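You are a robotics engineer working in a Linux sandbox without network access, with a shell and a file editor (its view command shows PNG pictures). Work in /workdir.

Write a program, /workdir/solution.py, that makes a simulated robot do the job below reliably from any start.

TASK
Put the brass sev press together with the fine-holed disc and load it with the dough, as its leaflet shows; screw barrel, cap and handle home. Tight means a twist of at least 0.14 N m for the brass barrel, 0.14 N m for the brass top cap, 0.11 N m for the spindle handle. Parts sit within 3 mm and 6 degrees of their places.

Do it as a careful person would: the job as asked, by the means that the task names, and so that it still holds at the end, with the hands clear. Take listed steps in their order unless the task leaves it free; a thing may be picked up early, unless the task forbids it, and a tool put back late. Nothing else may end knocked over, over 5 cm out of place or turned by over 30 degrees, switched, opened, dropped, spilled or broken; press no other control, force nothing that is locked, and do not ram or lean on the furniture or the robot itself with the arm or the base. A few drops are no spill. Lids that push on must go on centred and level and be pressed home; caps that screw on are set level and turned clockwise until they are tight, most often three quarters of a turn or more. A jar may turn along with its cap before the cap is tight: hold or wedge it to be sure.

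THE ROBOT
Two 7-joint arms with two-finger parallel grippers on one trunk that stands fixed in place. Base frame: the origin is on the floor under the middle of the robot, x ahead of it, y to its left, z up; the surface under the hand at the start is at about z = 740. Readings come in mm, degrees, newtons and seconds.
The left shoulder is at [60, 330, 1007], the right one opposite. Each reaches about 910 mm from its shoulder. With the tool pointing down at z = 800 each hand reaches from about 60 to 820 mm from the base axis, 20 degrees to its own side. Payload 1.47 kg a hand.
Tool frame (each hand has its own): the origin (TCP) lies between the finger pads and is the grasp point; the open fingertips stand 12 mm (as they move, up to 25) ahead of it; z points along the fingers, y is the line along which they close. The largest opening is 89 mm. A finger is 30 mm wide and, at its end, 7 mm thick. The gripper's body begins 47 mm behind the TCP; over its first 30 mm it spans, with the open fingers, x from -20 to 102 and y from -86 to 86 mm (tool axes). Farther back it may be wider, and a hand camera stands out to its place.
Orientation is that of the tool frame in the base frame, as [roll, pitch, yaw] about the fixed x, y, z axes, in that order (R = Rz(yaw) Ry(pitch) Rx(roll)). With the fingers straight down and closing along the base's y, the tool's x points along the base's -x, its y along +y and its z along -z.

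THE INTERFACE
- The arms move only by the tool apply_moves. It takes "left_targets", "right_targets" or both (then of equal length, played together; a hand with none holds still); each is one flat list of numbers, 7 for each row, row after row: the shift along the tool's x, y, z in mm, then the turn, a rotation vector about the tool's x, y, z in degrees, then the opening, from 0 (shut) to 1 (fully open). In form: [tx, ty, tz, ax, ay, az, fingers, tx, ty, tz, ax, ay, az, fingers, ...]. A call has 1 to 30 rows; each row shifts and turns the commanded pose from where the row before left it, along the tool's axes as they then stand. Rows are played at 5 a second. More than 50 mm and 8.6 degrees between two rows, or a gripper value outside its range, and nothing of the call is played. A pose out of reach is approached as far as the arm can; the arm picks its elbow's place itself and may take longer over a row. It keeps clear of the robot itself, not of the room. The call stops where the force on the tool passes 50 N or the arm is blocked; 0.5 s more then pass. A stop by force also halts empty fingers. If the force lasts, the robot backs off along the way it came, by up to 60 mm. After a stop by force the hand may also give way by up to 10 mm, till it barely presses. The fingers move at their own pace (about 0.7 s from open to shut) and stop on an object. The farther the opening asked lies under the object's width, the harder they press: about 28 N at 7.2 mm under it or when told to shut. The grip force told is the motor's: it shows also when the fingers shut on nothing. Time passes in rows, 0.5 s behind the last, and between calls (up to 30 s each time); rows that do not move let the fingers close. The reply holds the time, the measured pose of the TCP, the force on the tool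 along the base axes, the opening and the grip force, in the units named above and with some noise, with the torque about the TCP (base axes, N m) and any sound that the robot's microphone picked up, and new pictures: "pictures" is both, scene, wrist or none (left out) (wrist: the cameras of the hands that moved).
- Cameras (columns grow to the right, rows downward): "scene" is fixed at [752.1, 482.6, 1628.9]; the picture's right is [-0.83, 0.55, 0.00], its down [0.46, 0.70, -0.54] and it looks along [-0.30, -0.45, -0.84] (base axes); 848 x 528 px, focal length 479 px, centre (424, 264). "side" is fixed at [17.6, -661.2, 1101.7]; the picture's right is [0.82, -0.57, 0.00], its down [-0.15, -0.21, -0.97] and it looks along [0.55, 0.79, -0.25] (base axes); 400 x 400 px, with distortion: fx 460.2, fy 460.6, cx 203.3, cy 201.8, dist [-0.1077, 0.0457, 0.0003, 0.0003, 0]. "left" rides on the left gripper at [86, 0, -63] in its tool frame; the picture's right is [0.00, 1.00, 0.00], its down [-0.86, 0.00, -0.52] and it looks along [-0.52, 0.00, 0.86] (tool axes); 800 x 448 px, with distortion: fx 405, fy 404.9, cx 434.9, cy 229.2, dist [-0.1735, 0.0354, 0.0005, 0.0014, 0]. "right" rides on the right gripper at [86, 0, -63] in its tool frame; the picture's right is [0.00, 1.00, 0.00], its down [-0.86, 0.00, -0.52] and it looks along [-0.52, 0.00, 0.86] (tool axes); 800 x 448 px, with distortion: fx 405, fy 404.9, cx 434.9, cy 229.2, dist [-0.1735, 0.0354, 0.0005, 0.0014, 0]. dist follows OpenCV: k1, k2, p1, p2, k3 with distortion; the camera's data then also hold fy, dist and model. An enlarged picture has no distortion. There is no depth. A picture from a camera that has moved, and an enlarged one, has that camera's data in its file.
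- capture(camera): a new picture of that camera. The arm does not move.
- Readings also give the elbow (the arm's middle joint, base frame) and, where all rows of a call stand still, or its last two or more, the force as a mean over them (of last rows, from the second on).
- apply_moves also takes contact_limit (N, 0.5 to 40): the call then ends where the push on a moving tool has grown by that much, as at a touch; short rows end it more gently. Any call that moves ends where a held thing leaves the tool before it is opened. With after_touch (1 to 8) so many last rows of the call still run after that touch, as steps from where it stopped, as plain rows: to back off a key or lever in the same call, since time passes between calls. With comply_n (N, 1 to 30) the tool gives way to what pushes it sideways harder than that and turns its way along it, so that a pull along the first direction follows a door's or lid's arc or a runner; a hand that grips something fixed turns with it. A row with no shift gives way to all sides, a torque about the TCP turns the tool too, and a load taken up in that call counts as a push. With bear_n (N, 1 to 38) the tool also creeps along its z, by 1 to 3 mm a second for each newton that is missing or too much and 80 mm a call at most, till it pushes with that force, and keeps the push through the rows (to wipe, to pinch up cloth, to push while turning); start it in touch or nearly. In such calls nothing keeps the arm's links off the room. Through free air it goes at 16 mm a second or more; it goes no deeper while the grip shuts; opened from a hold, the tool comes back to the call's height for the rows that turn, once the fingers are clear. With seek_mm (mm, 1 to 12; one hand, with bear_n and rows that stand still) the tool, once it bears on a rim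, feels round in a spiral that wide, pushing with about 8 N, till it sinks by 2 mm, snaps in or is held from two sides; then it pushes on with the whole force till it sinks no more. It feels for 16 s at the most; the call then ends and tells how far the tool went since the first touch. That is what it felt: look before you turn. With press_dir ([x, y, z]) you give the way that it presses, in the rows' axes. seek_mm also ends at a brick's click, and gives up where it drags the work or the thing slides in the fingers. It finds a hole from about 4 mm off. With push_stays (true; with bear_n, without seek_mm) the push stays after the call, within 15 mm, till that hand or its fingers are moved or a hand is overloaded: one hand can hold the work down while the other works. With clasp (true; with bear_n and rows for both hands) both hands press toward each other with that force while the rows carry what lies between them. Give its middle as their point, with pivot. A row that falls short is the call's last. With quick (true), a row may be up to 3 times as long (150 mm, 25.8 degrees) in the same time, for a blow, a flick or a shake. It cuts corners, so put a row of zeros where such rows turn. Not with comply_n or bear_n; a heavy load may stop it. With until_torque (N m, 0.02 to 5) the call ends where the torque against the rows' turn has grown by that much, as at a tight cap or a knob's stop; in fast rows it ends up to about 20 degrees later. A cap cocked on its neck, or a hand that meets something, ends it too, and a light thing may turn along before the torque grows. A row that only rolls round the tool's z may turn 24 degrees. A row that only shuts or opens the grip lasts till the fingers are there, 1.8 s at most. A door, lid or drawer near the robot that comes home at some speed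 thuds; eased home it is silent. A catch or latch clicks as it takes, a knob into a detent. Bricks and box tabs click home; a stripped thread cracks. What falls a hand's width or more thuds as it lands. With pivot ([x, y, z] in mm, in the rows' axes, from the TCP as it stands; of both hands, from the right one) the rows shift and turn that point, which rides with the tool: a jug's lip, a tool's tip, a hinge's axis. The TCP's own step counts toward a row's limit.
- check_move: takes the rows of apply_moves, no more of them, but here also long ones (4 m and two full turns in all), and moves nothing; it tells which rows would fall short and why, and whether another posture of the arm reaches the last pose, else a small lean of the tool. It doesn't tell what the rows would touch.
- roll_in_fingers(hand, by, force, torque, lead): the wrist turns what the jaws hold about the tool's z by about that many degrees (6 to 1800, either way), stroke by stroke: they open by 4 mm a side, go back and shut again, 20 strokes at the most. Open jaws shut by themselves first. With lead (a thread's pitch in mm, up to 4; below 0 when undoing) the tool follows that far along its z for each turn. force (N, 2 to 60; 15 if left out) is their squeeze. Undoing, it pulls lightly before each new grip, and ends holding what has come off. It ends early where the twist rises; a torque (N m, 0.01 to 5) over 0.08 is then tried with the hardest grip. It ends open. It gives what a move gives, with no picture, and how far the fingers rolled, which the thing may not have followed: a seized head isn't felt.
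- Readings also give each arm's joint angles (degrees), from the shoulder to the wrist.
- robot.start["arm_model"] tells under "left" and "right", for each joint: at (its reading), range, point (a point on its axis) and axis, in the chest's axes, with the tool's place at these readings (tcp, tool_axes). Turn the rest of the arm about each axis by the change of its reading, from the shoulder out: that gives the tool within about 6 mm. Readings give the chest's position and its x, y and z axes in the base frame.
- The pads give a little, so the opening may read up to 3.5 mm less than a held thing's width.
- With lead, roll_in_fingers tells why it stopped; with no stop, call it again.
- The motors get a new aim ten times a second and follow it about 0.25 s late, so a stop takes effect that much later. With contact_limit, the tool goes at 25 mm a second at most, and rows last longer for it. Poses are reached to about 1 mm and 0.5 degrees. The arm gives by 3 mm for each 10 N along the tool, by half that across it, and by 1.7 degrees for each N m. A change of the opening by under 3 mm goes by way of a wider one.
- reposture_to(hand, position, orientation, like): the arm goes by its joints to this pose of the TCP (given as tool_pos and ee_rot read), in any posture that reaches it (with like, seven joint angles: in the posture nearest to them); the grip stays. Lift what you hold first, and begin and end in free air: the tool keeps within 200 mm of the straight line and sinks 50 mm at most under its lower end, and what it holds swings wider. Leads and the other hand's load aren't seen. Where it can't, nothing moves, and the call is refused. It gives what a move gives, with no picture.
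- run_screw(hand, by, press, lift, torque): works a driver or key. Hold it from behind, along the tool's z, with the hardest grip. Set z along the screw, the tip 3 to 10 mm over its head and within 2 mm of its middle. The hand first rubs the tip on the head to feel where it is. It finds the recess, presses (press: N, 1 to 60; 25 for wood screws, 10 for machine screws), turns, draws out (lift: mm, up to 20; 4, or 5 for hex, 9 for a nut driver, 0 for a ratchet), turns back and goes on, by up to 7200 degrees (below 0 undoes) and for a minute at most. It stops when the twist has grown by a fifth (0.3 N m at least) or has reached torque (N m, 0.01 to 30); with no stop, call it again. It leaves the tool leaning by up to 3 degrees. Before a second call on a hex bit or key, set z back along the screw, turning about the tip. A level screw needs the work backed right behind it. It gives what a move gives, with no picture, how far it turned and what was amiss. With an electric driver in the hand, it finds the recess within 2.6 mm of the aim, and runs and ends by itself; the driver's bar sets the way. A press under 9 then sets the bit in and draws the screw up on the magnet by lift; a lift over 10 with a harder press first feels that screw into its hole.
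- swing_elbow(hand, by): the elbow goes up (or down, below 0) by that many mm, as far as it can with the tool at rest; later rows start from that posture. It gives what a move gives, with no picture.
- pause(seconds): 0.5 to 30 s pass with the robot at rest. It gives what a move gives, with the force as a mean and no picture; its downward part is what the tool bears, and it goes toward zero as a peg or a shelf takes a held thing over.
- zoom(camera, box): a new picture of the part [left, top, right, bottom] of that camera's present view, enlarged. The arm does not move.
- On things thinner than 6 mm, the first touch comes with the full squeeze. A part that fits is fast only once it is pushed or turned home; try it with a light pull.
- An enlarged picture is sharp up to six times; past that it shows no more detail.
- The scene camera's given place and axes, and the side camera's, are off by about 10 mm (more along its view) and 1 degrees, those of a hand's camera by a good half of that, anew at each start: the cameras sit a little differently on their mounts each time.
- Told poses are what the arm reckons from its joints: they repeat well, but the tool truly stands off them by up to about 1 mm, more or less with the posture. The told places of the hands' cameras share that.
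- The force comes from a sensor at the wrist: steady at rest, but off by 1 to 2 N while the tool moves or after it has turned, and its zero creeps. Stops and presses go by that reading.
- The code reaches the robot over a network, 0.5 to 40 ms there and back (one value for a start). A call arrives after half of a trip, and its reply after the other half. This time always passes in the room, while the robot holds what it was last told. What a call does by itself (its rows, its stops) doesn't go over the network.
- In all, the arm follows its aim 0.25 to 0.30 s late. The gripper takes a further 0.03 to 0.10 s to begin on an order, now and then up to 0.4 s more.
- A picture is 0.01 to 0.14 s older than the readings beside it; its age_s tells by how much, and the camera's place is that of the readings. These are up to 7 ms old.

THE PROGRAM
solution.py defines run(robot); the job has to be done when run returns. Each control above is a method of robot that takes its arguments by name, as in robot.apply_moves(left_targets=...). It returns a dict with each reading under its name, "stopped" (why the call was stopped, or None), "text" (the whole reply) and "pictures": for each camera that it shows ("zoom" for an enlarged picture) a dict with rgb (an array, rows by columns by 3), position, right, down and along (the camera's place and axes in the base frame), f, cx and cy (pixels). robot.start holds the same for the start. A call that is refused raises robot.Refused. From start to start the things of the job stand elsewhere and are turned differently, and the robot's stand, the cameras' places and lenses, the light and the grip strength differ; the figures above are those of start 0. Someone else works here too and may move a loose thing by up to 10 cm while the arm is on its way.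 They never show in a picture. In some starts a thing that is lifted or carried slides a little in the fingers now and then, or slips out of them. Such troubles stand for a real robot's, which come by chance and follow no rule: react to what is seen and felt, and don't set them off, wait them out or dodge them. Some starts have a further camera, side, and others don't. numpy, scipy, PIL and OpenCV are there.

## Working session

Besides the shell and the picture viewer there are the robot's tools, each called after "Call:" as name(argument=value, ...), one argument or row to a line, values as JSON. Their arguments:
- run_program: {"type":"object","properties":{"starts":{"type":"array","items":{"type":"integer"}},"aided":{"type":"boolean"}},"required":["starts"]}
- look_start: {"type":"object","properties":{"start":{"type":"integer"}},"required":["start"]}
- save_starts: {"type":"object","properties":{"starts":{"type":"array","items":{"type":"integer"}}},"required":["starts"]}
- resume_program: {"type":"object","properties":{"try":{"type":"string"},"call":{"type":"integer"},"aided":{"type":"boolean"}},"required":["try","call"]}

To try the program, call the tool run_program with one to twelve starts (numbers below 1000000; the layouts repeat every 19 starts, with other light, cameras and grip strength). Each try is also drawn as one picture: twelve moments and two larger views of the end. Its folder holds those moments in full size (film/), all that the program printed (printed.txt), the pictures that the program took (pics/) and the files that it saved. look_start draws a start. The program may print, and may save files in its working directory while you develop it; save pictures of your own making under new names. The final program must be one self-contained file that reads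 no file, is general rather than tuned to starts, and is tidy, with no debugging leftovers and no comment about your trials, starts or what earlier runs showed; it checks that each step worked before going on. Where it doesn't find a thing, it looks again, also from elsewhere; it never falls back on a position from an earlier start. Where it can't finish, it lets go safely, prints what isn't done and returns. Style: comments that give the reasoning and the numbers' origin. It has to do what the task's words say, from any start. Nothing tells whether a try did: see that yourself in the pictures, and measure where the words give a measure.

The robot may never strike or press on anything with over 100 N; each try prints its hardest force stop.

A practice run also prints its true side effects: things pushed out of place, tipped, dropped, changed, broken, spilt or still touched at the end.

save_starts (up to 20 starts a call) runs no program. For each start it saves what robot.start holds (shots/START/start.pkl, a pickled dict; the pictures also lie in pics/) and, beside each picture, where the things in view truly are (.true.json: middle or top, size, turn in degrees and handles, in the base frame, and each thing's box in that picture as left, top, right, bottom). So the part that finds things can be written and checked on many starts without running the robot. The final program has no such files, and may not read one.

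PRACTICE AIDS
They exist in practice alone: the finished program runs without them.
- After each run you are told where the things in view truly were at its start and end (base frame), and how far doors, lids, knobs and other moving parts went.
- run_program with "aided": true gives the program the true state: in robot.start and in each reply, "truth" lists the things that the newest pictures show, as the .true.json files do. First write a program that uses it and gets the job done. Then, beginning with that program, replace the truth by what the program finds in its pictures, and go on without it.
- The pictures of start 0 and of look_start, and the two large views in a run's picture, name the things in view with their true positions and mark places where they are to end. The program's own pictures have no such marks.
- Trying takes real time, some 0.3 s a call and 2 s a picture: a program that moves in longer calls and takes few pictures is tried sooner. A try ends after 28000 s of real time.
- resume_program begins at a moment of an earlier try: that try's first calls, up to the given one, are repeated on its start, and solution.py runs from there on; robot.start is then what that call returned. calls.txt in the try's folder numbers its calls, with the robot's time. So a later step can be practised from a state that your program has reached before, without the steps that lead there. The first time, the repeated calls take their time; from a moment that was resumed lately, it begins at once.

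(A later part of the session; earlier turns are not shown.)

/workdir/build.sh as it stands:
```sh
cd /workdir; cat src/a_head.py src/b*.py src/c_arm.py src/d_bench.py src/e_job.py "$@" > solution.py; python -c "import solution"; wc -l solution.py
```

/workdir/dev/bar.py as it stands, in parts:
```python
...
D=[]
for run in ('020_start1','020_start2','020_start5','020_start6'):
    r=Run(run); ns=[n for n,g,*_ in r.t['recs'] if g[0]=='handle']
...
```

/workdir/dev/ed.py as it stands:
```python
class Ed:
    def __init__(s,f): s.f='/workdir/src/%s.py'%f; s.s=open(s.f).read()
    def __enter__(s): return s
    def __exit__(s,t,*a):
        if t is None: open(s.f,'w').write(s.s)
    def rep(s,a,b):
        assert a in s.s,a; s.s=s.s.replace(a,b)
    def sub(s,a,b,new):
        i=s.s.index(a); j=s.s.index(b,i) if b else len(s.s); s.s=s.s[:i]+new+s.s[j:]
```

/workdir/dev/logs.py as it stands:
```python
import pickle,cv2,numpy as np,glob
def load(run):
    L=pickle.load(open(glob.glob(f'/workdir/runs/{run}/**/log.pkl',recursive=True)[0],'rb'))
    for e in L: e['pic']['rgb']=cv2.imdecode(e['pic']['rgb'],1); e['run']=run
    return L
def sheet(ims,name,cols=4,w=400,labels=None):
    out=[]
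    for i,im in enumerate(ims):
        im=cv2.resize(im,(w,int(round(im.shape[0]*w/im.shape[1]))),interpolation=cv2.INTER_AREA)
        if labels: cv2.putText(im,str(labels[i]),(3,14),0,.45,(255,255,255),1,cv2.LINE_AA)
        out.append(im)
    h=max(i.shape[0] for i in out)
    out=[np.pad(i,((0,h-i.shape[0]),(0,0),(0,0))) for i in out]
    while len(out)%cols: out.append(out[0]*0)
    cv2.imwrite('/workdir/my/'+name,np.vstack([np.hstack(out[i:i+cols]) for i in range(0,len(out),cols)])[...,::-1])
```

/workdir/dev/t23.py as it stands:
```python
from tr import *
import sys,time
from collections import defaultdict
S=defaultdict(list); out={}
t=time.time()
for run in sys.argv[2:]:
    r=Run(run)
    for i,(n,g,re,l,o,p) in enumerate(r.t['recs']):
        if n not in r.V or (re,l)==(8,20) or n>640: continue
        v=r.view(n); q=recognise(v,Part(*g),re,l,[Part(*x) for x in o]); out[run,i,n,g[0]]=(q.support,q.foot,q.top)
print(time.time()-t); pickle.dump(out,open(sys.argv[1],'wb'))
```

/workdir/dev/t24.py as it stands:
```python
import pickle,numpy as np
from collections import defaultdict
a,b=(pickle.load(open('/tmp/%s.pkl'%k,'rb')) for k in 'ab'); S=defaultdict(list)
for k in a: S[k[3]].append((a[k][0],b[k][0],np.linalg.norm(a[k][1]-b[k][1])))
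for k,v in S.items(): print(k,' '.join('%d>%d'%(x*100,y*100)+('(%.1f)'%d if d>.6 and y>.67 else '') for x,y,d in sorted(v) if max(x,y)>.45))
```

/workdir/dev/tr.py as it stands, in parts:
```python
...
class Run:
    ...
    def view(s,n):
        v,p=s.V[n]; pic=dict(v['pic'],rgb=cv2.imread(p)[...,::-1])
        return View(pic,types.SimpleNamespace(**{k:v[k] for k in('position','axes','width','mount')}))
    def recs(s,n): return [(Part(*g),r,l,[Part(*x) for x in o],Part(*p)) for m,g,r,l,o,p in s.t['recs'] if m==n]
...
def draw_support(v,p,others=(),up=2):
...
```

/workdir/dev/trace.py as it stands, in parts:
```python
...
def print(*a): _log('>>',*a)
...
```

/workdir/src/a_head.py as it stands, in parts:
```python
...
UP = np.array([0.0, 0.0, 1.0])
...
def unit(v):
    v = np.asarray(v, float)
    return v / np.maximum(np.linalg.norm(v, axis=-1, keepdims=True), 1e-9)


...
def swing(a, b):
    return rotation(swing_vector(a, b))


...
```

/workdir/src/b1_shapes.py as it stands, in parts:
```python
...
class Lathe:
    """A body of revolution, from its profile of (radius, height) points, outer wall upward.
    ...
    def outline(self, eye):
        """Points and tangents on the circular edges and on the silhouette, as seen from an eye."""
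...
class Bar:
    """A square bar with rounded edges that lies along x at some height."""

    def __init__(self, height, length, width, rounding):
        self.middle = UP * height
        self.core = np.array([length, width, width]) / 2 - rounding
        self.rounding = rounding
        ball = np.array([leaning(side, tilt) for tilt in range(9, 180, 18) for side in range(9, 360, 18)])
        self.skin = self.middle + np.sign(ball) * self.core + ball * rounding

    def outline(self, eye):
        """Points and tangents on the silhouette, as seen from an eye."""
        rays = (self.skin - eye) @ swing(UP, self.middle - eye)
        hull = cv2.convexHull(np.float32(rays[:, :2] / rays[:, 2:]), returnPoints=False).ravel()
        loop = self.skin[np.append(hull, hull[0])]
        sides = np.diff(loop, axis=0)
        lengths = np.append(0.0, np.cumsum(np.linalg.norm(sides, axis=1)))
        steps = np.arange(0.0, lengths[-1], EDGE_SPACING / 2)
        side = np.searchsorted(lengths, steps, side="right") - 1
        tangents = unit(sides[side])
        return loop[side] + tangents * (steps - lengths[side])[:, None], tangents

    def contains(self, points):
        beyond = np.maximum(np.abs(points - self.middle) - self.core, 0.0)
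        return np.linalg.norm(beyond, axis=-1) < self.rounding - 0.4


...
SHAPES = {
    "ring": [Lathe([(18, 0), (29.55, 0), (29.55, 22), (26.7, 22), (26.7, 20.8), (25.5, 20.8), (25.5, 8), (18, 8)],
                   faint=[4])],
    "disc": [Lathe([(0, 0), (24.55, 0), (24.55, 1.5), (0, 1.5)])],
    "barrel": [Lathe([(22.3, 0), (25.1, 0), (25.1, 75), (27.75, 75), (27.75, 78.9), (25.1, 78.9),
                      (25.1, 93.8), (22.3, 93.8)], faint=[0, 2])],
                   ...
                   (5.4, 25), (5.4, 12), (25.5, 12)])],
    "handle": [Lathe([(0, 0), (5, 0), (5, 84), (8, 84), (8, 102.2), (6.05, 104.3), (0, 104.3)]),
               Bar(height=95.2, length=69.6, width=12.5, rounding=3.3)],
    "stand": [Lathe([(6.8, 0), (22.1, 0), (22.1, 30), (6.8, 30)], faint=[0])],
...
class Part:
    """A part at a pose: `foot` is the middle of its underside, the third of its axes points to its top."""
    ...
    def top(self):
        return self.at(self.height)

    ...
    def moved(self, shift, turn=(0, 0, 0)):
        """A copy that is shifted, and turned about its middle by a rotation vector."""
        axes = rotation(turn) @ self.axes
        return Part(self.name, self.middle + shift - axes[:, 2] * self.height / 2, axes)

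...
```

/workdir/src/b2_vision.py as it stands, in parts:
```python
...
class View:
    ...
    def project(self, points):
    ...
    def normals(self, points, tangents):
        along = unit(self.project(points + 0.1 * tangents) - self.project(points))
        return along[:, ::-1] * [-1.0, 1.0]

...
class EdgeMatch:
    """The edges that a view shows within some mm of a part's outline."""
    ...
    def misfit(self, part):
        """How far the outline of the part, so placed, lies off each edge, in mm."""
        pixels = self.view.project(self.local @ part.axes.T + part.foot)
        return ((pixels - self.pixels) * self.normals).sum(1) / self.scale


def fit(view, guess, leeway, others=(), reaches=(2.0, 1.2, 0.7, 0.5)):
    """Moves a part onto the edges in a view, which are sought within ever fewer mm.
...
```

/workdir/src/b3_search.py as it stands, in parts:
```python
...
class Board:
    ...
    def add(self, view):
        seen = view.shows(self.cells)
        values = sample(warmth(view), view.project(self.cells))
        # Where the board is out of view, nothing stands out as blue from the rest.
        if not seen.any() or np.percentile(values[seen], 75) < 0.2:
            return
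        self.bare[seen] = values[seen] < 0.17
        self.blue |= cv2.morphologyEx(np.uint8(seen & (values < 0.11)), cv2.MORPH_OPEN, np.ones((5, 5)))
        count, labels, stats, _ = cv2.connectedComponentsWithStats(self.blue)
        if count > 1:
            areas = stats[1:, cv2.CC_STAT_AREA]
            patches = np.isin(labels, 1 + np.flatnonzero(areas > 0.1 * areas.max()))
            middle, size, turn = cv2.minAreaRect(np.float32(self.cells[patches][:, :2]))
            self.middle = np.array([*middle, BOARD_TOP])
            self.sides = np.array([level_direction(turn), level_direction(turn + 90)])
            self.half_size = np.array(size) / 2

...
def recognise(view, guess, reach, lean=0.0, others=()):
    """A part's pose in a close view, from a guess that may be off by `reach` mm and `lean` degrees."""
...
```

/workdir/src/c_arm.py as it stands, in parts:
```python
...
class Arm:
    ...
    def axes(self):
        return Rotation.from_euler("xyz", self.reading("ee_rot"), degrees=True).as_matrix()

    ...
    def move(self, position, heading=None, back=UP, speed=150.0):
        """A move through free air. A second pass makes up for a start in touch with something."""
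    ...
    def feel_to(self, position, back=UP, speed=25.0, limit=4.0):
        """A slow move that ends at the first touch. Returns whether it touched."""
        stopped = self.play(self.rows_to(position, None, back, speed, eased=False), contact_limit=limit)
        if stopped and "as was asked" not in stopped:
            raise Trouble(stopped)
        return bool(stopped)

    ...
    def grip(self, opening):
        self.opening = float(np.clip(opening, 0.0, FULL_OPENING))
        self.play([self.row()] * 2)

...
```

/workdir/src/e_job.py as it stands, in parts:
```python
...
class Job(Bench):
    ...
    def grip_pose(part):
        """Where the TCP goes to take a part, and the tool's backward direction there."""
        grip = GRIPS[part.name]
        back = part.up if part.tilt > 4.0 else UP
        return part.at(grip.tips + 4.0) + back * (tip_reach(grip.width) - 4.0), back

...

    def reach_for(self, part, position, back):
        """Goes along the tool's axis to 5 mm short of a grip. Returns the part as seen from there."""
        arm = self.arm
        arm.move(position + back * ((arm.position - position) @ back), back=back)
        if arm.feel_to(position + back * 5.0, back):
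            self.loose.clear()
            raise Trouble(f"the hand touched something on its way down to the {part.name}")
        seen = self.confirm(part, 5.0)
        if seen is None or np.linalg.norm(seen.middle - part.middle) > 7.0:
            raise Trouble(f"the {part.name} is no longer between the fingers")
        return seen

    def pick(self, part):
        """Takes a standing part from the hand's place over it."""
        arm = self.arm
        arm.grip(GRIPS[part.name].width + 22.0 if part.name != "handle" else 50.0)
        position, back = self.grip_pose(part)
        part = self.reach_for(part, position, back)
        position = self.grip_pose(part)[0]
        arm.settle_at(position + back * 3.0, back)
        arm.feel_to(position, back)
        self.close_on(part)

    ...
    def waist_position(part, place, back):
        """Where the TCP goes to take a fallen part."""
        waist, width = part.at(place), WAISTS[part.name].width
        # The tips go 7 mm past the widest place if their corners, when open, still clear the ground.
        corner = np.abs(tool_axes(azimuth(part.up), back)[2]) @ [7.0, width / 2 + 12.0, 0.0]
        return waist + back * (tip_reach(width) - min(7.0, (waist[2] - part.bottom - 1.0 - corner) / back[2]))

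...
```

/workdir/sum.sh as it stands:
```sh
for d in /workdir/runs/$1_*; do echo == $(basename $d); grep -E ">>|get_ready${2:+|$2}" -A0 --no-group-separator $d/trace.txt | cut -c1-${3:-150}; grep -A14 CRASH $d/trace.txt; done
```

```bash
cd /workdir/dev; cat > t20.py <<'E'
from tr import *
r=Run('026_start8'); ims=[];lab=[]
for n in (478,484,491,494,521,526):
    v=r.view(n); g,re,l,o,p=r.recs(n)[0]; p=recognise(v,g,re,l,o)
    ims.append(draw_support(v,p,o)); lab.append('%d %.2f'%(n,p.support)); print(n,p.foot,p.top,p.axes[2,0].round(2))
sheet(ims,'s.png',3,500,lab)
E
python t20.py
```

```text
478 [368.11 -24.4  751.99] [283.35  36.37 753.07] 0.01
484 [370.07 -20.31 762.07] [284.79  39.64 758.57] 0.01
491 [369.94 -23.9  752.61] [286.11  37.18 763.47] -0.0
494 [368.41 -23.31 751.66] [285.98  40.27 758.11] 0.01
521 [366.74 -25.14 750.97] [282.62  36.47 753.28] -0.0
526 [365.56 -26.32 752.13] [283.91  38.36 757.5 ] -0.03
```

View /workdir/my/s.png

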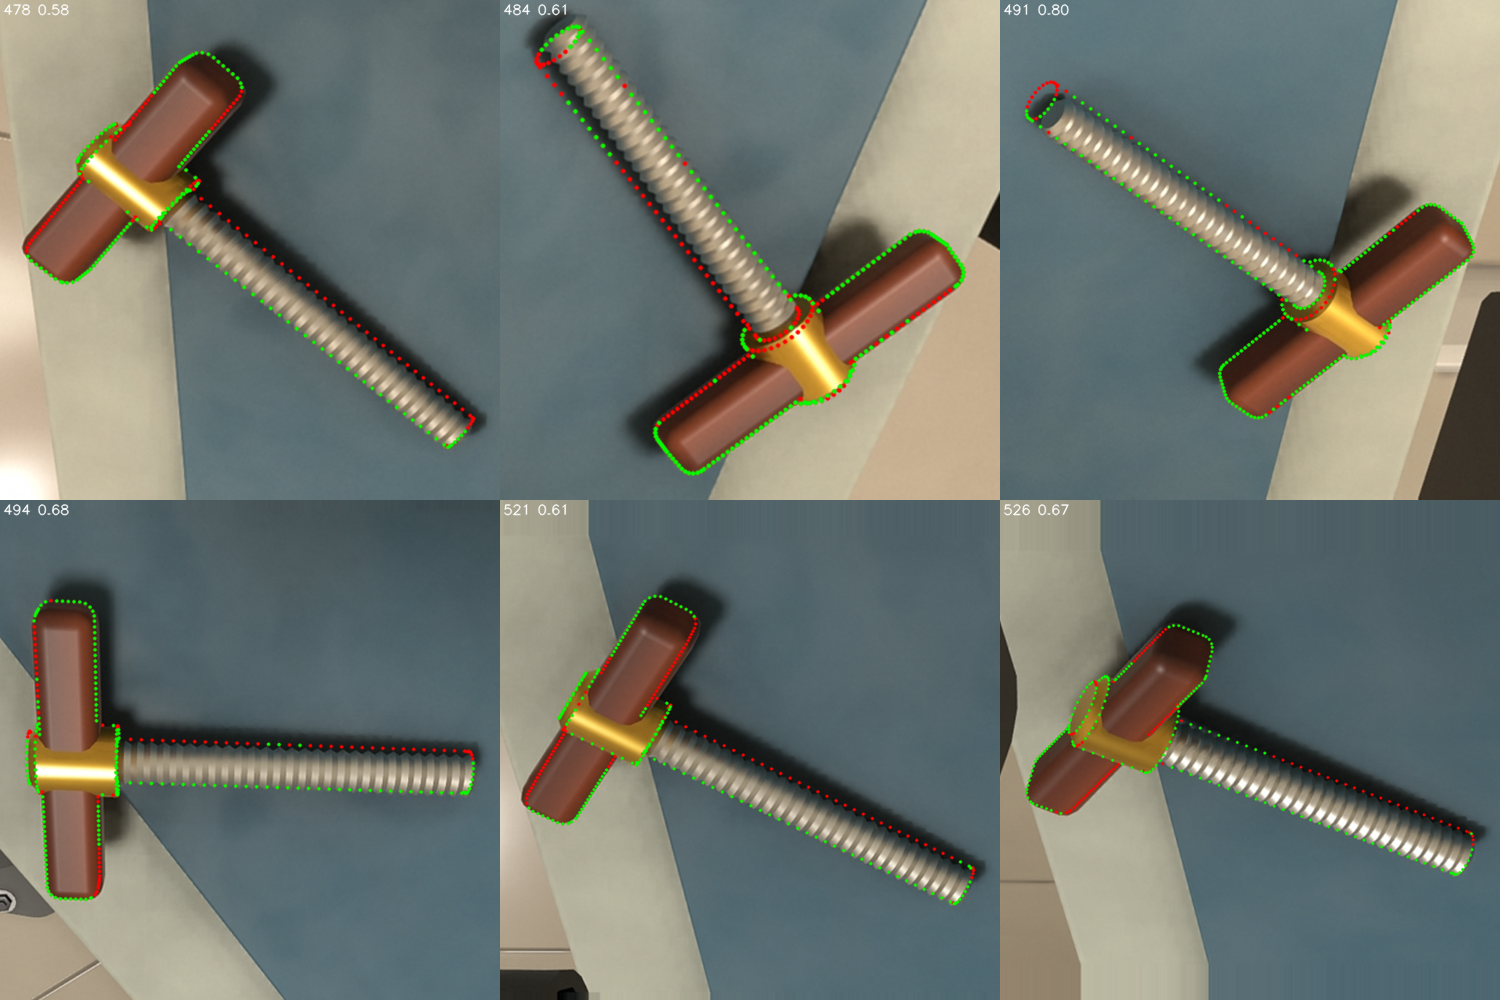

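```bash
cd /workdir/dev; python - <<'E'
from ed import *
with Ed('b1_shapes') as e:
    e.rep('"""A square bar with rounded edges that lies along x at some height."""','"""A bar with rounded edges that lies along x at some height."""')
    e.rep('def __init__(self, height, length, width, rounding):','def __init__(self, height, size, rounding):')
    e.rep('np.array([length, width, width]) / 2','np.array(size) / 2')
    e.rep('length=69.6, width=12.5,','size=(69.6, 12.5, 12.5),')
E
cat > t25.py <<'E'
from tr import *
D=[]
r=Run('026_start8')
T=Part('handle',[369.3,-23.0,754.6],swing(UP,np.array([286,38.7,758.2])-[369.3,-23.0,754.6]))
up=T.up; x=unit(np.cross(UP,up)); T=Part('handle',T.foot,np.column_stack([x,np.cross(up,x),up]))
for n in (478,484,491,494,521,526): D.append([r.view(n),T,[]])
for run in('020_start2','020_start5','020_start6'):
    r=Run(run); R=[(n,o,p) for n,g,re,l,o,p in r.t['recs'] if g[0]=='handle']
    for n,o,p in R[-17:-12]+R[-2:]:
        v=r.view(n); o=[Part(*x) for x in o]; p=fit(v,Part(*p),np.repeat([3.,4],3),o)
        if p.support>.75: D.append([v,p,o])
print(len(D))
def setm(x):
    rs,re,h0,rh,h1,rt,h2,hb,L,W,H,ro=x
    SHAPES['handle']=[Lathe([(0,0),(re,0),(rs,h0),(rh,h0),(rh,h1),(rt,h2),(0,h2)]),Bar(hb,(L,W,H),ro)]
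def score(x,keep=False):
    x=x.copy(); x[1]=x[0]; setm(x); S=[]
    for d in D:
        p=fit(d[0],Part('handle',d[1].foot,d[1].axes),np.repeat([1.5,2],3),d[2],(1.5,1.0,0.6) if keep else (0.7,))
        m=EdgeMatch(d[0],p,0.7,d[2]); S.append(m.support*np.mean(np.exp(-(m.misfit(p)/.4)**2)))
        if keep: d[1]=p
    if keep: print(x,np.array([EdgeMatch(d[0],d[1],0.5,d[2]).support for d in D]))
    return np.mean(S[:6])+np.mean(S[6:])
x=np.array([4.6,4.6,84,8,102.2,6.05,104.3,95.2,69.6,12,14,3.0])
for step in(.3,.15):
    best=score(x,True); best=score(x)
    for i in (0,2,3,4,5,6,7,8,9,10,11):
        for s in(step,-step):
            imp=False
            while True:
                y=x.copy(); y[i]+=s; sc=score(y)
                if sc>best: best,x,imp=sc,y,True
                else: break
            if imp: break
score(x,True); print([ (d[1].foot.round(1),d[1].top.round(1)) for d in D[:6]])
E
time python t25.py
```

```text
27
[  4.6    4.6   84.     8.   102.2    6.05 104.3   95.2   69.6   12.    14.     3.  ] [0.88 0.73 0.43 0.86 0.93 0.85 0.83 0.87 0.83 0.84 0.83 0.87 0.69 0.83 0.8  0.87 0.8  0.81 0.72 0.85 0.84 0.85 0.87 0.73 0.83 0.78 0.81]
[  4.6    4.6   84.     7.7  102.2    5.75 104.3   94.9   69.6   12.3   13.7    3.6 ] [0.88 0.73 0.44 0.91 0.88 0.86 0.87 0.88 0.85 0.88 0.85 0.88 0.82 0.86 0.84 0.85 0.85 0.86 0.86 0.88 0.9  0.87 0.86 0.89 0.88 0.86 0.86]
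[  4.6    4.6   83.85   7.7  102.05   5.75 104.15  94.9   69.45  12.45  13.85   3.9 ] [0.9  0.75 0.44 0.87 0.92 0.87 0.87 0.9  0.86 0.9  0.86 0.89 0.83 0.87 0.85 0.86 0.88 0.87 0.85 0.87 0.9  0.88 0.87 0.89 0.89 0.88 0.86]
[(array([367.7, -24.8, 752.3]), array([284.5,  37.7, 755.8])), (array([369.2, -23.2, 756.3]), array([286.1,  39.3, 761.3])), (array([369. , -25.1, 757.9]), array([286.7,  38.7, 759.4])), (array([368.3, -23.5, 753.1]), array([285.6,  39.7, 756.8])), (array([366.2, -25.1, 751.7]), array([284. ,  38.7, 756.2])), (array([366.1, -25.4, 753.3]), array([284. ,  38.7, 757.9]))]
real	0m40.306s
user	0m40.148s
sys	0m0.412s
```

```bash
cd /workdir/dev; for R in 5.0 4.8; do sed -e "s/^x=np.array(\[4.6,4.6/x=np.array([$R,$R/" -e 's/for i in (0,2,/for i in (2,/' t25.py > t26_$R.py; python t26_$R.py | tail -2 & done; wait; rm t26_*
```

```text
[  5.     5.    83.85   7.7  102.2    5.75 104.15  94.9   68.85  12.45  14.     3.9 ] [0.76 0.71 0.45 0.76 0.77 0.82 0.88 0.91 0.87 0.91 0.87 0.9  0.83 0.89 0.87 0.88 0.88 0.89 0.88 0.89 0.91 0.9  0.89 0.9  0.9  0.88 0.87]
[(array([367.9, -24.6, 751.6]), array([284.6,  37.8, 755.9])), (array([369.7, -24.1, 758.6]), array([286.8,  38.8, 762.5])), (array([369.4, -27.2, 759.6]), array([287.4,  37.2, 760.9])), (array([368.7, -23. , 752.7]), array([285.8,  39.9, 757. ])), (array([366.1, -25.3, 750.8]), array([283.9,  38.5, 755.9])), (array([365.5, -26.5, 752. ]), array([283.7,  37.7, 757.2]))]
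[  4.8    4.8   83.85   7.7  102.2    5.75 104.15  94.9   69.15  12.45  13.85   4.05] [0.85 0.73 0.44 0.76 0.92 0.87 0.89 0.91 0.87 0.9  0.86 0.88 0.84 0.89 0.87 0.88 0.9  0.88 0.87 0.89 0.9  0.88 0.88 0.89 0.89 0.87 0.88]
[(array([367.7, -24.8, 751.9]), array([284.4,  37.6, 755.6])), (array([369.9, -23.8, 758.5]), array([286.8,  38.9, 762.5])), (array([369.3, -27. , 759.5]), array([287.5,  37.5, 760.7])), (array([368.6, -23.2, 753.2]), array([285.8,  39.9, 757.3])), (array([366.1, -25.3, 751.2]), array([284. ,  38.6, 756. ])), (array([365.5, -26.6, 752.4]), array([283.7,  37.7, 757.2]))]
```

```bash
cd /workdir/dev; sed -e '/^x=np.array/,$d' t25.py > t26.py; cat >> t26.py <<'E'
for x in ([5,5,84,8,102.2,6.05,104.3,95.2,69.6,12.5,12.5,3.3],[4.8,4.8,83.9,7.8,102.2,5.85,104.2,95,69.4,12.4,13.8,3.7],[4.8,4.8,84,7.9,102.2,5.95,104.3,95,69.6,12.3,13.8,3.3]):
    x=np.array(x,float); score(x,True); print(score(x)); print(np.array([d[1].foot[2] for d in D[6:]]).round(1))
E
python t26.py
```

```text
27
[  5.     5.    84.     8.   102.2    6.05 104.3   95.2   69.6   12.5   12.5    3.3 ] [0.58 0.57 0.49 0.65 0.59 0.58 0.93 0.96 0.92 0.95 0.92 0.93 0.88 0.95 0.93 0.96 0.94 0.94 0.94 0.93 0.95 0.95 0.96 0.94 0.98 0.95 0.93]
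1.2552247411934376
[868.4 868.5 868.1 867.7 866.7 863.4 862.4 867.9 867.8 867.2 866.9 866.4 862.7 862.8 867.6 867.9 866.8 867.1 866.1 862.9 862.7]
[  4.8    4.8   83.9    7.8  102.2    5.85 104.2   95.    69.4   12.4   13.8    3.7 ] [0.86 0.73 0.42 0.75 0.89 0.85 0.88 0.9  0.87 0.9  0.88 0.89 0.86 0.89 0.87 0.9  0.89 0.88 0.89 0.89 0.89 0.89 0.89 0.89 0.91 0.88 0.87]
1.4335142795731457
[869.6 869.6 869.3 868.8 868.  864.6 863.7 869.4 869.1 868.6 868.2 867.7 864.4 864.1 869.1 869.4 868.2 868.7 867.5 864.5 864. ]
[  4.8    4.8   84.     7.9  102.2    5.95 104.3   95.    69.6   12.3   13.8    3.3 ] [0.9  0.73 0.41 0.87 0.9  0.92 0.88 0.88 0.85 0.91 0.88 0.9  0.84 0.88 0.86 0.88 0.88 0.88 0.88 0.89 0.89 0.88 0.88 0.89 0.9  0.87 0.87]
1.3976510737193004
[869.5 869.4 869.2 868.6 868.  864.3 863.4 869.5 869.2 868.6 868.2 867.7 864.4 864.1 868.9 869.3 868.1 868.6 867.3 864.5 864. ]
```

```bash
cd /workdir/dev; sed -e '/^x=np.array/,$d' t25.py > t26.py; cat >> t26.py <<'E'
I=[]
for x in ([5,5,84,8,102.2,6.05,104.3,95.2,69.6,12.5,12.5,3.3],[4.8,4.8,84,8,102.2,6.05,104.3,95,70,12.3,14,3.0]):
    x=np.array(x,float); score(x,True)
    for k in (3,7,12): I.append(draw_support(*D[k]))
sheet(I,'s.png',3,560)
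E
python t26.py
```

```text
27
[  5.     5.    84.     8.   102.2    6.05 104.3   95.2   69.6   12.5   12.5    3.3 ] [0.58 0.57 0.49 0.65 0.59 0.58 0.93 0.96 0.92 0.95 0.92 0.93 0.88 0.95 0.93 0.96 0.94 0.94 0.94 0.93 0.95 0.95 0.96 0.94 0.98 0.95 0.93]
[  4.8    4.8   84.     8.   102.2    6.05 104.3   95.    70.    12.3   14.     3.  ] [0.87 0.67 0.41 0.82 0.89 0.89 0.87 0.9  0.85 0.89 0.86 0.88 0.82 0.89 0.85 0.87 0.87 0.87 0.86 0.85 0.89 0.88 0.87 0.87 0.88 0.87 0.85]
```

View /workdir/my/s.png

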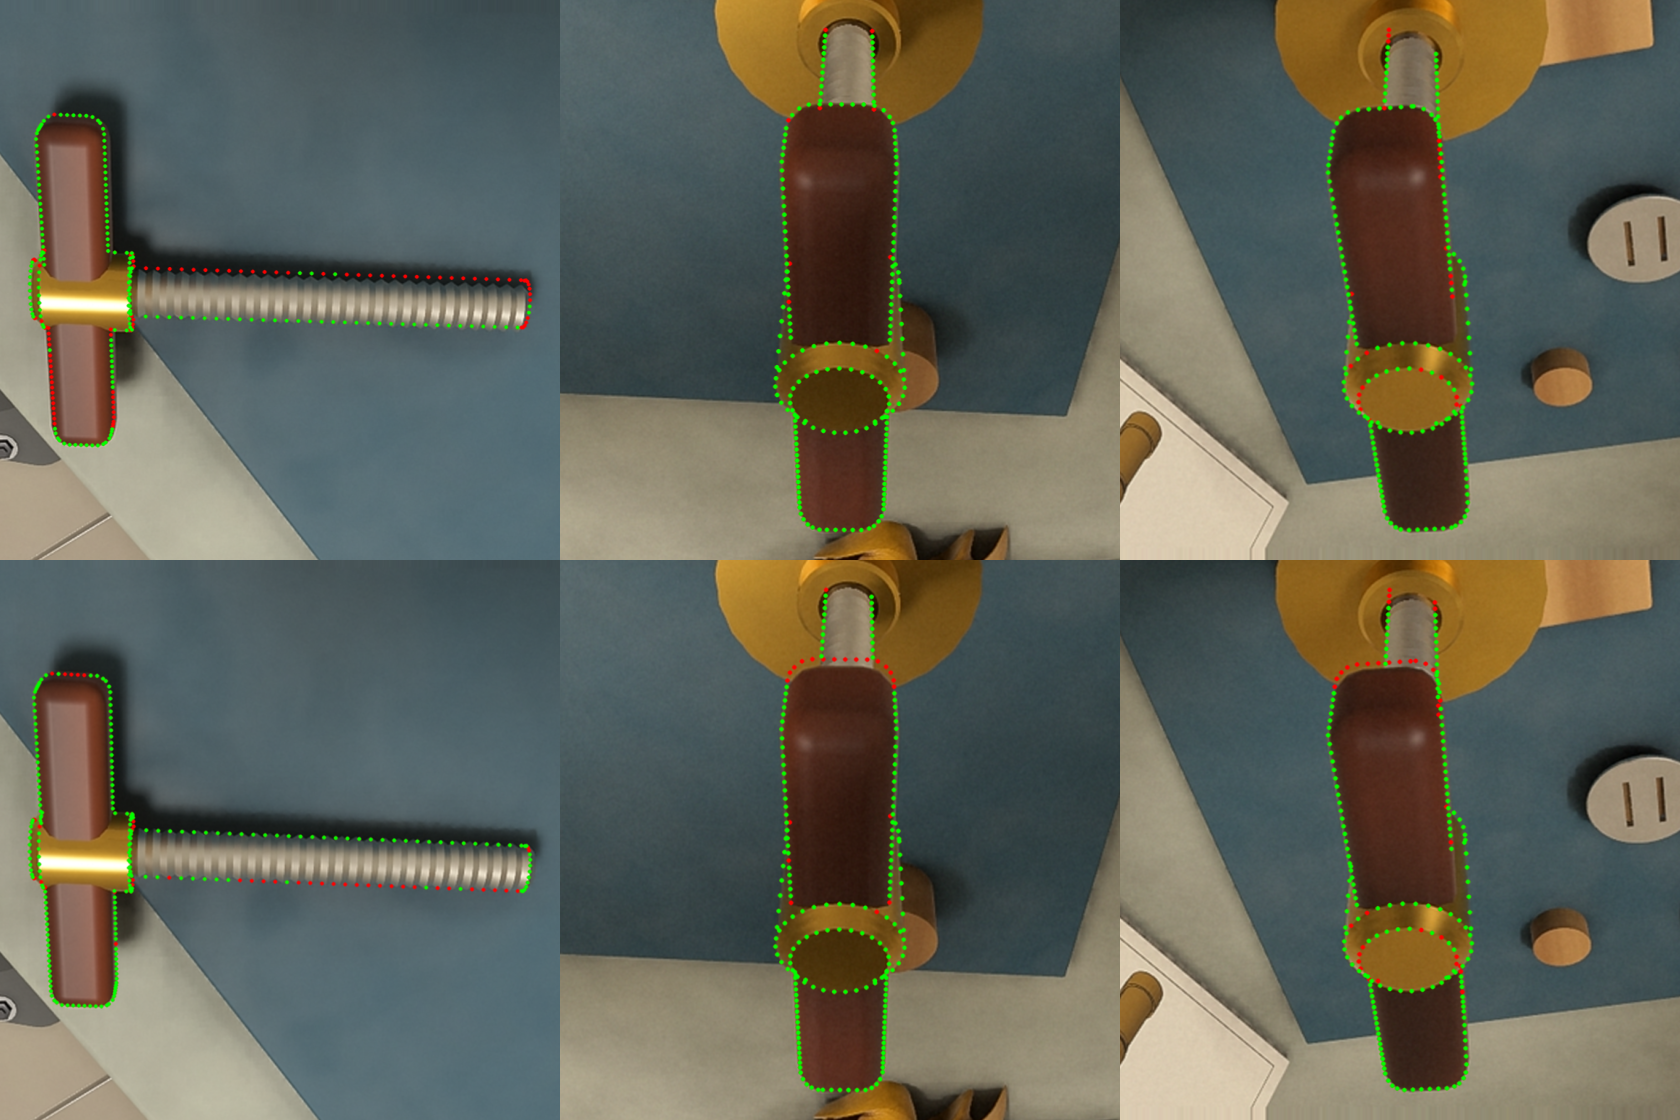

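```bash
cd /workdir/dev; sed -e '/^x=np.array/,$d' t25.py > t26.py; cat >> t26.py <<'E'
x=np.array([4.85,4.85,84,8,102.2,6.05,104.3,95.2,68,12.4,14,3.3]); del D[2]
P0=[d[1] for d in D]; free=[2,4,5,6,7,8,9,10,11]
for it,re in enumerate((1.5,1.2,.8,.6,.5)):
    setm(x); P=[fit(d[0],Part('handle',d[1].foot,d[1].axes),np.repeat([1.,1],3),d[2],(re,)) for d in D]; M=[EdgeMatch(d[0],p,re,d[2]) for d,p in zip(D,P)]
    # numeric shape derivative: distance of the matched pixels to the re-made outline
    def res(xx,k):
        setm(xx); p=Part('handle',P[k].foot,P[k].axes); v=D[k][0]; pts,tan=p.outline(v,D[k][2])
        loc=(pts-p.foot)@p.axes; j=KDTree(loc).query(M[k].local)[1]; n=v.normals(pts[j],tan[j])
        return ((v.project(pts[j])-M[k].pixels)*n).sum(1)*np.sign((n*M[k].normals).sum(1))/M[k].scale
    A=[];b=[]
    for k in range(len(D)):
        r0=res(x,k); J=np.zeros((len(r0),len(free)+6*len(D)))
        for c,i in enumerate(free): J[:,c]=np.clip((res(x+np.eye(12)[i]*.2,k)-res(x-np.eye(12)[i]*.2,k))/.4,-1.5,1.5)
        for c in range(6): J[:,len(free)+6*k+c]=(M[k].misfit(P[k].moved(*np.split(np.eye(6)[c]*.01,2)))-M[k].misfit(P[k]))/.01
        w=1/np.sqrt(1+(3*r0/re)**2)/.3*(2 if k<5 else 1); A.append(J*w[:,None]); b.append(r0*w)
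        Q=np.zeros((6,J.shape[1])); Q[:,len(free)+6*k:len(free)+6*k+6]=np.eye(6); A.append(Q); b.append(np.r_[P[k].middle-P0[k].middle,0,0,0])
    s=-np.linalg.lstsq(np.vstack(A),np.concatenate(b),rcond=None)[0]; x[free]+=s[:len(free)]
    for k,d in enumerate(D): d[1]=P[k].moved(*np.split(s[len(free)+6*k:][:6],2))
    print(x)
score(x,True);print(np.array([d[1].foot[2] for d in D]).round(1)); print(np.array([d[1].foot-p.foot for d,p in zip(D,P0)])[5:].std(0))
E
python t26.py
```

```text
27
[  4.85   4.85  84.16   8.   102.4    5.97 104.48  95.32  69.11  12.77  14.05   3.89]
[  4.85   4.85  84.     8.   102.23   5.97 104.28  95.13  69.69  12.88  14.12   4.11]
[  4.85   4.85  83.9    8.   102.1    5.97 104.14  94.99  69.87  12.91  14.13   4.19]
[  4.85   4.85  83.63   8.   101.77   5.96 103.81  94.67  69.81  12.9   14.09   4.2 ]
[  4.85   4.85  83.53   8.   101.64   5.95 103.68  94.55  69.8   12.89  14.07   4.2 ]
[  4.85   4.85  83.53   8.   101.64   5.95 103.68  94.55  69.8   12.89  14.07   4.2 ] [0.8  0.73 0.78 0.84 0.91 0.96 0.96 0.94 0.97 0.94 0.96 0.91 0.95 0.93 0.94 0.95 0.94 0.95 0.94 0.96 0.96 0.97 0.95 0.96 0.96 0.93]
[752.5 753.9 753.2 752.6 753.1 868.4 868.5 868.1 867.7 866.9 863.4 862.7 868.1 867.7 867.2 866.8 866.4 862.9 862.8 867.8 868.1 866.8 867.2 866.2 863.1 862.6]
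[0.32 0.68 0.13]
```

```bash
cd /workdir/dev; python - <<'E'
from ed import *
with Ed('b1_shapes') as e:
    e.sub('''    "handle": [Lathe(''','''    "stand"''','''    "handle": [Lathe([(0, 0), (4.8, 0), (4.8, 83.8), (8, 83.8), (8, 101.9), (6, 104), (0, 104)]),
               Bar(height=94.85, size=(69.8, 12.9, 14.1), rounding=4.2)],
''')
with Ed('e_job') as e:
    e.rep('''    def reach_for(self, part, position, back):
        """Goes along the tool's axis to 5 mm short of a grip. Returns the part as seen from there."""''','''    def reach_for(self, part, position, back):
        """Goes along the tool's axis to a place just short of a grip. Returns the part as seen from there."""''')
    e.rep('if arm.feel_to(position + back * 5.0, back):','if arm.feel_to(position, back):')
    e.rep('''        part = self.reach_for(part, position, back)
        position = self.grip_pose(part)[0]''','''        part = self.reach_for(part, position + back * 5.0, back)
        position = self.grip_pose(part)[0]''')
    e.rep('''        part = self.reach_for(part, position, back)
        arm.feel_to(self.waist_position(part, place, back), back, speed=10.0)
''','''        part = self.reach_for(part, position + back * 12.0, back)
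        if arm.feel_to(self.waist_position(part, place, back), back, speed=8.0):
            arm.move(arm.position + back * 2.5, back=back)
''')
    e.rep('@ [7.0, width / 2 + 12.0, 0.0]','@ [15.0, width / 2 + 12.0, 0.0]')
E
python t23.py /tmp/b.pkl 026_start8 020_start2 020_start5 020_start6; python t24.py | grep handle
```

```text
135.93984174728394
handle 37>47 54>89(1.1) 54>91(13.3) 54>92(14.8) 54>88(1.8) 54>83(1.0) 55>87(15.3) 55>91(3.3) 55>86(9.2) 59>72(14.1) 60>74(9.0) 60>93(0.7) 61>74(5.3) 61>92 62>92(1.5) 62>73(15.9) 62>73(3.9) 62>74(20.0) 62>74(4.5) 63>72(10.3) 63>80(3.3) 64>81(3.4) 65>80(3.0) 65>81 67>78(0.7) 68>79(3.7) 68>82(1.2) 68>81(1.2) 72>81(5.5) 73>82(5.7) 76>80(3.4) 78>80(3.1) 83>88 84>89 84>87 88>90(2.9) 89>92(0.8) 90>95 90>92 90>91 90>93(0.9) 91>92 91>91(1.4) 91>91(2.7) 91>91(2.3) 91>92(0.9) 91>93(0.8) 91>91(2.0) 91>93 91>94 91>92(1.7) 91>93 91>92 91>94 91>92(0.6) 91>95 92>94 92>94 92>92(0.8) 92>93 92>93 92>93(0.6) 92>91(0.6) 92>93 92>93 92>92 92>93(1.1) 92>93(1.2) 92>92(0.7) 92>93 92>95 92>93 92>94 92>93(0.9) 92>94 92>93(0.8) 92>93 92>92(0.8) 92>95(0.6) 92>94(0.7) 92>95 92>93(0.6) 93>92 93>94 93>93 93>94 93>92 93>92(0.8) 93>95 93>95(0.9) 93>93(0.7) 93>95 93>93(0.8) 93>94(0.7) 93>92(0.7) 93>96 93>97 93>96 93>96(1.1) 93>94 93>95 93>95 93>94 94>95 94>92(0.6) 94>95(1.1) 94>94 94>91(1.2) 94>94 94>94(0.7) 94>95 94>96 94>95(0.8) 94>94(0.7) 94>96(0.7) 95>96(1.0) 95>94 95>95 95>94(1.0) 95>96(0.8) 95>95(0.6) 96>94(0.7) 96>96(0.7)
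```

```bash
cd /workdir; python dev/mkresume.py 026_start8 475; sh build.sh dev/trace.py dev/resume.py
```

```text
state of call 475
1745 solution.py
```

Call:
resume_program(
  try="026_start8",
  call=475,
  aided=true,
)

```text
start 8: the program ran to its end; ended at 1039 s after 219 calls; force stops 0; side effects: none; picture: runs/027_start8/film.png
truly, at the start (base frame, mm): brass foot ring middle [472.0, 95.0, 775.0], turned 142.0 degrees; fine-holed disc middle [485.0, 350.0, 763.0], turned -90.0 degrees; gram dough roll middle [348.0, -153.0, 780.0], turned -141.0 degrees; brass piston middle [474.0, -65.0, 762.0], turned 125.0 degrees; brass barrel middle [605.0, 228.0, 797.0], turned 99.0 degrees; brass top cap middle [579.0, -56.0, 763.0], turned -19.0 degrees; spindle handle middle [535.0, -160.0, 802.0], turned -90.0 degrees; slotted disc middle [440.0, 260.0, 763.0], turned -90.0 degrees; blue board middle [465.0, 100.0, 760.0], turned -90.0 degrees; star disc middle [395.0, 350.0, 763.0], turned -90.0 degrees; saffron napkin middle [533.0, -412.0, 760.0], its own corners [[623.0, -338.0, 741.0], [514.0, -367.0, 741.0], [464.0, -400.0, 741.0], [583.0, -479.0, 744.0]], 23% lying open; sev press leaflet middle [777.0, 215.0, 873.0], turned -93.0 degrees
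truly, at the end (base frame, mm): brass foot ring middle [468.0, 102.0, 775.0], turned 145.0 degrees; gram dough roll middle [468.0, 103.0, 804.0], turned 98.0 degrees; brass piston middle [467.0, 103.0, 847.0], turned 119.0 degrees; brass barrel middle [468.0, 102.0, 822.0], turned 79.0 degrees; brass top cap middle [468.0, 102.0, 871.0], turned -16.0 degrees; spindle handle middle [468.0, 102.0, 914.0], turned 116.0 degrees; star disc middle [395.0, 350.0, 763.0], turned -90.0 degrees; slotted disc middle [440.0, 260.0, 763.0], turned -90.0 degrees; saffron napkin middle [533.0, -412.0, 760.0], its own corners [[623.0, -338.0, 741.0], [514.0, -367.0, 741.0], [464.0, -400.0, 741.0], [583.0, -479.0, 744.0]], 23% lying open
```

```bash
cd /workdir && sh sum.sh 027 '-- |close_on|inspect|lower_into' 170 | head -70
```

```text
== 027_start8
476 709s -- install handle
476 709s -- search_for handle
483 727s -- pick_fallen handle[369.0,-22.6,753.9] t88 s0.79 e[-0.4,-0.2,-1.3]
499 751s close_on left 9.70 [-51.8,-0.0,52.7] w-65
499 751s -- put_down
512 776s lower_into True [511.9,-167.2,833.7] 16.00
516 783s -- search_for handle
531 808s close_on right 15.90 [1.4,-0.8,106.7] w92
531 808s -- bring_to_press
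539 819s lower_into True [467.1,98.1,978.1] 13.00
539 819s -- screw_home handle
554 840s close_on right 15.90 [-1.2,-0.1,106.8] w45
566 857s close_on right 15.90 [-0.8,0.3,106.7] w50
579 875s close_on right 15.90 [-0.7,-0.6,107.5] w56
593 894s close_on right 15.90 [-0.4,0.0,107.0] w45
606 912s close_on right 15.90 [-0.2,0.3,107.0] w51
618 929s close_on right 15.90 [-1.3,0.5,106.7] w58
631 948s close_on right 15.90 [-0.8,0.1,107.0] w45
643 965s close_on right 15.90 [-0.1,-0.3,106.8] w52
655 982s close_on right 15.90 [-1.4,0.6,107.3] w59
668 1000s close_on right 15.90 [-0.0,0.3,106.7] w46
680 1017s close_on right 15.90 [-0.5,0.6,106.9] w54
691 1033s >> The handle is home, twisted with 0.21 N m.
694 1039s >> The press is put together and loaded.
694 1039s >> cpu 13
```

```bash
cd /workdir; sh build.sh dev/trace.py
```

```text
1719 solution.py
```

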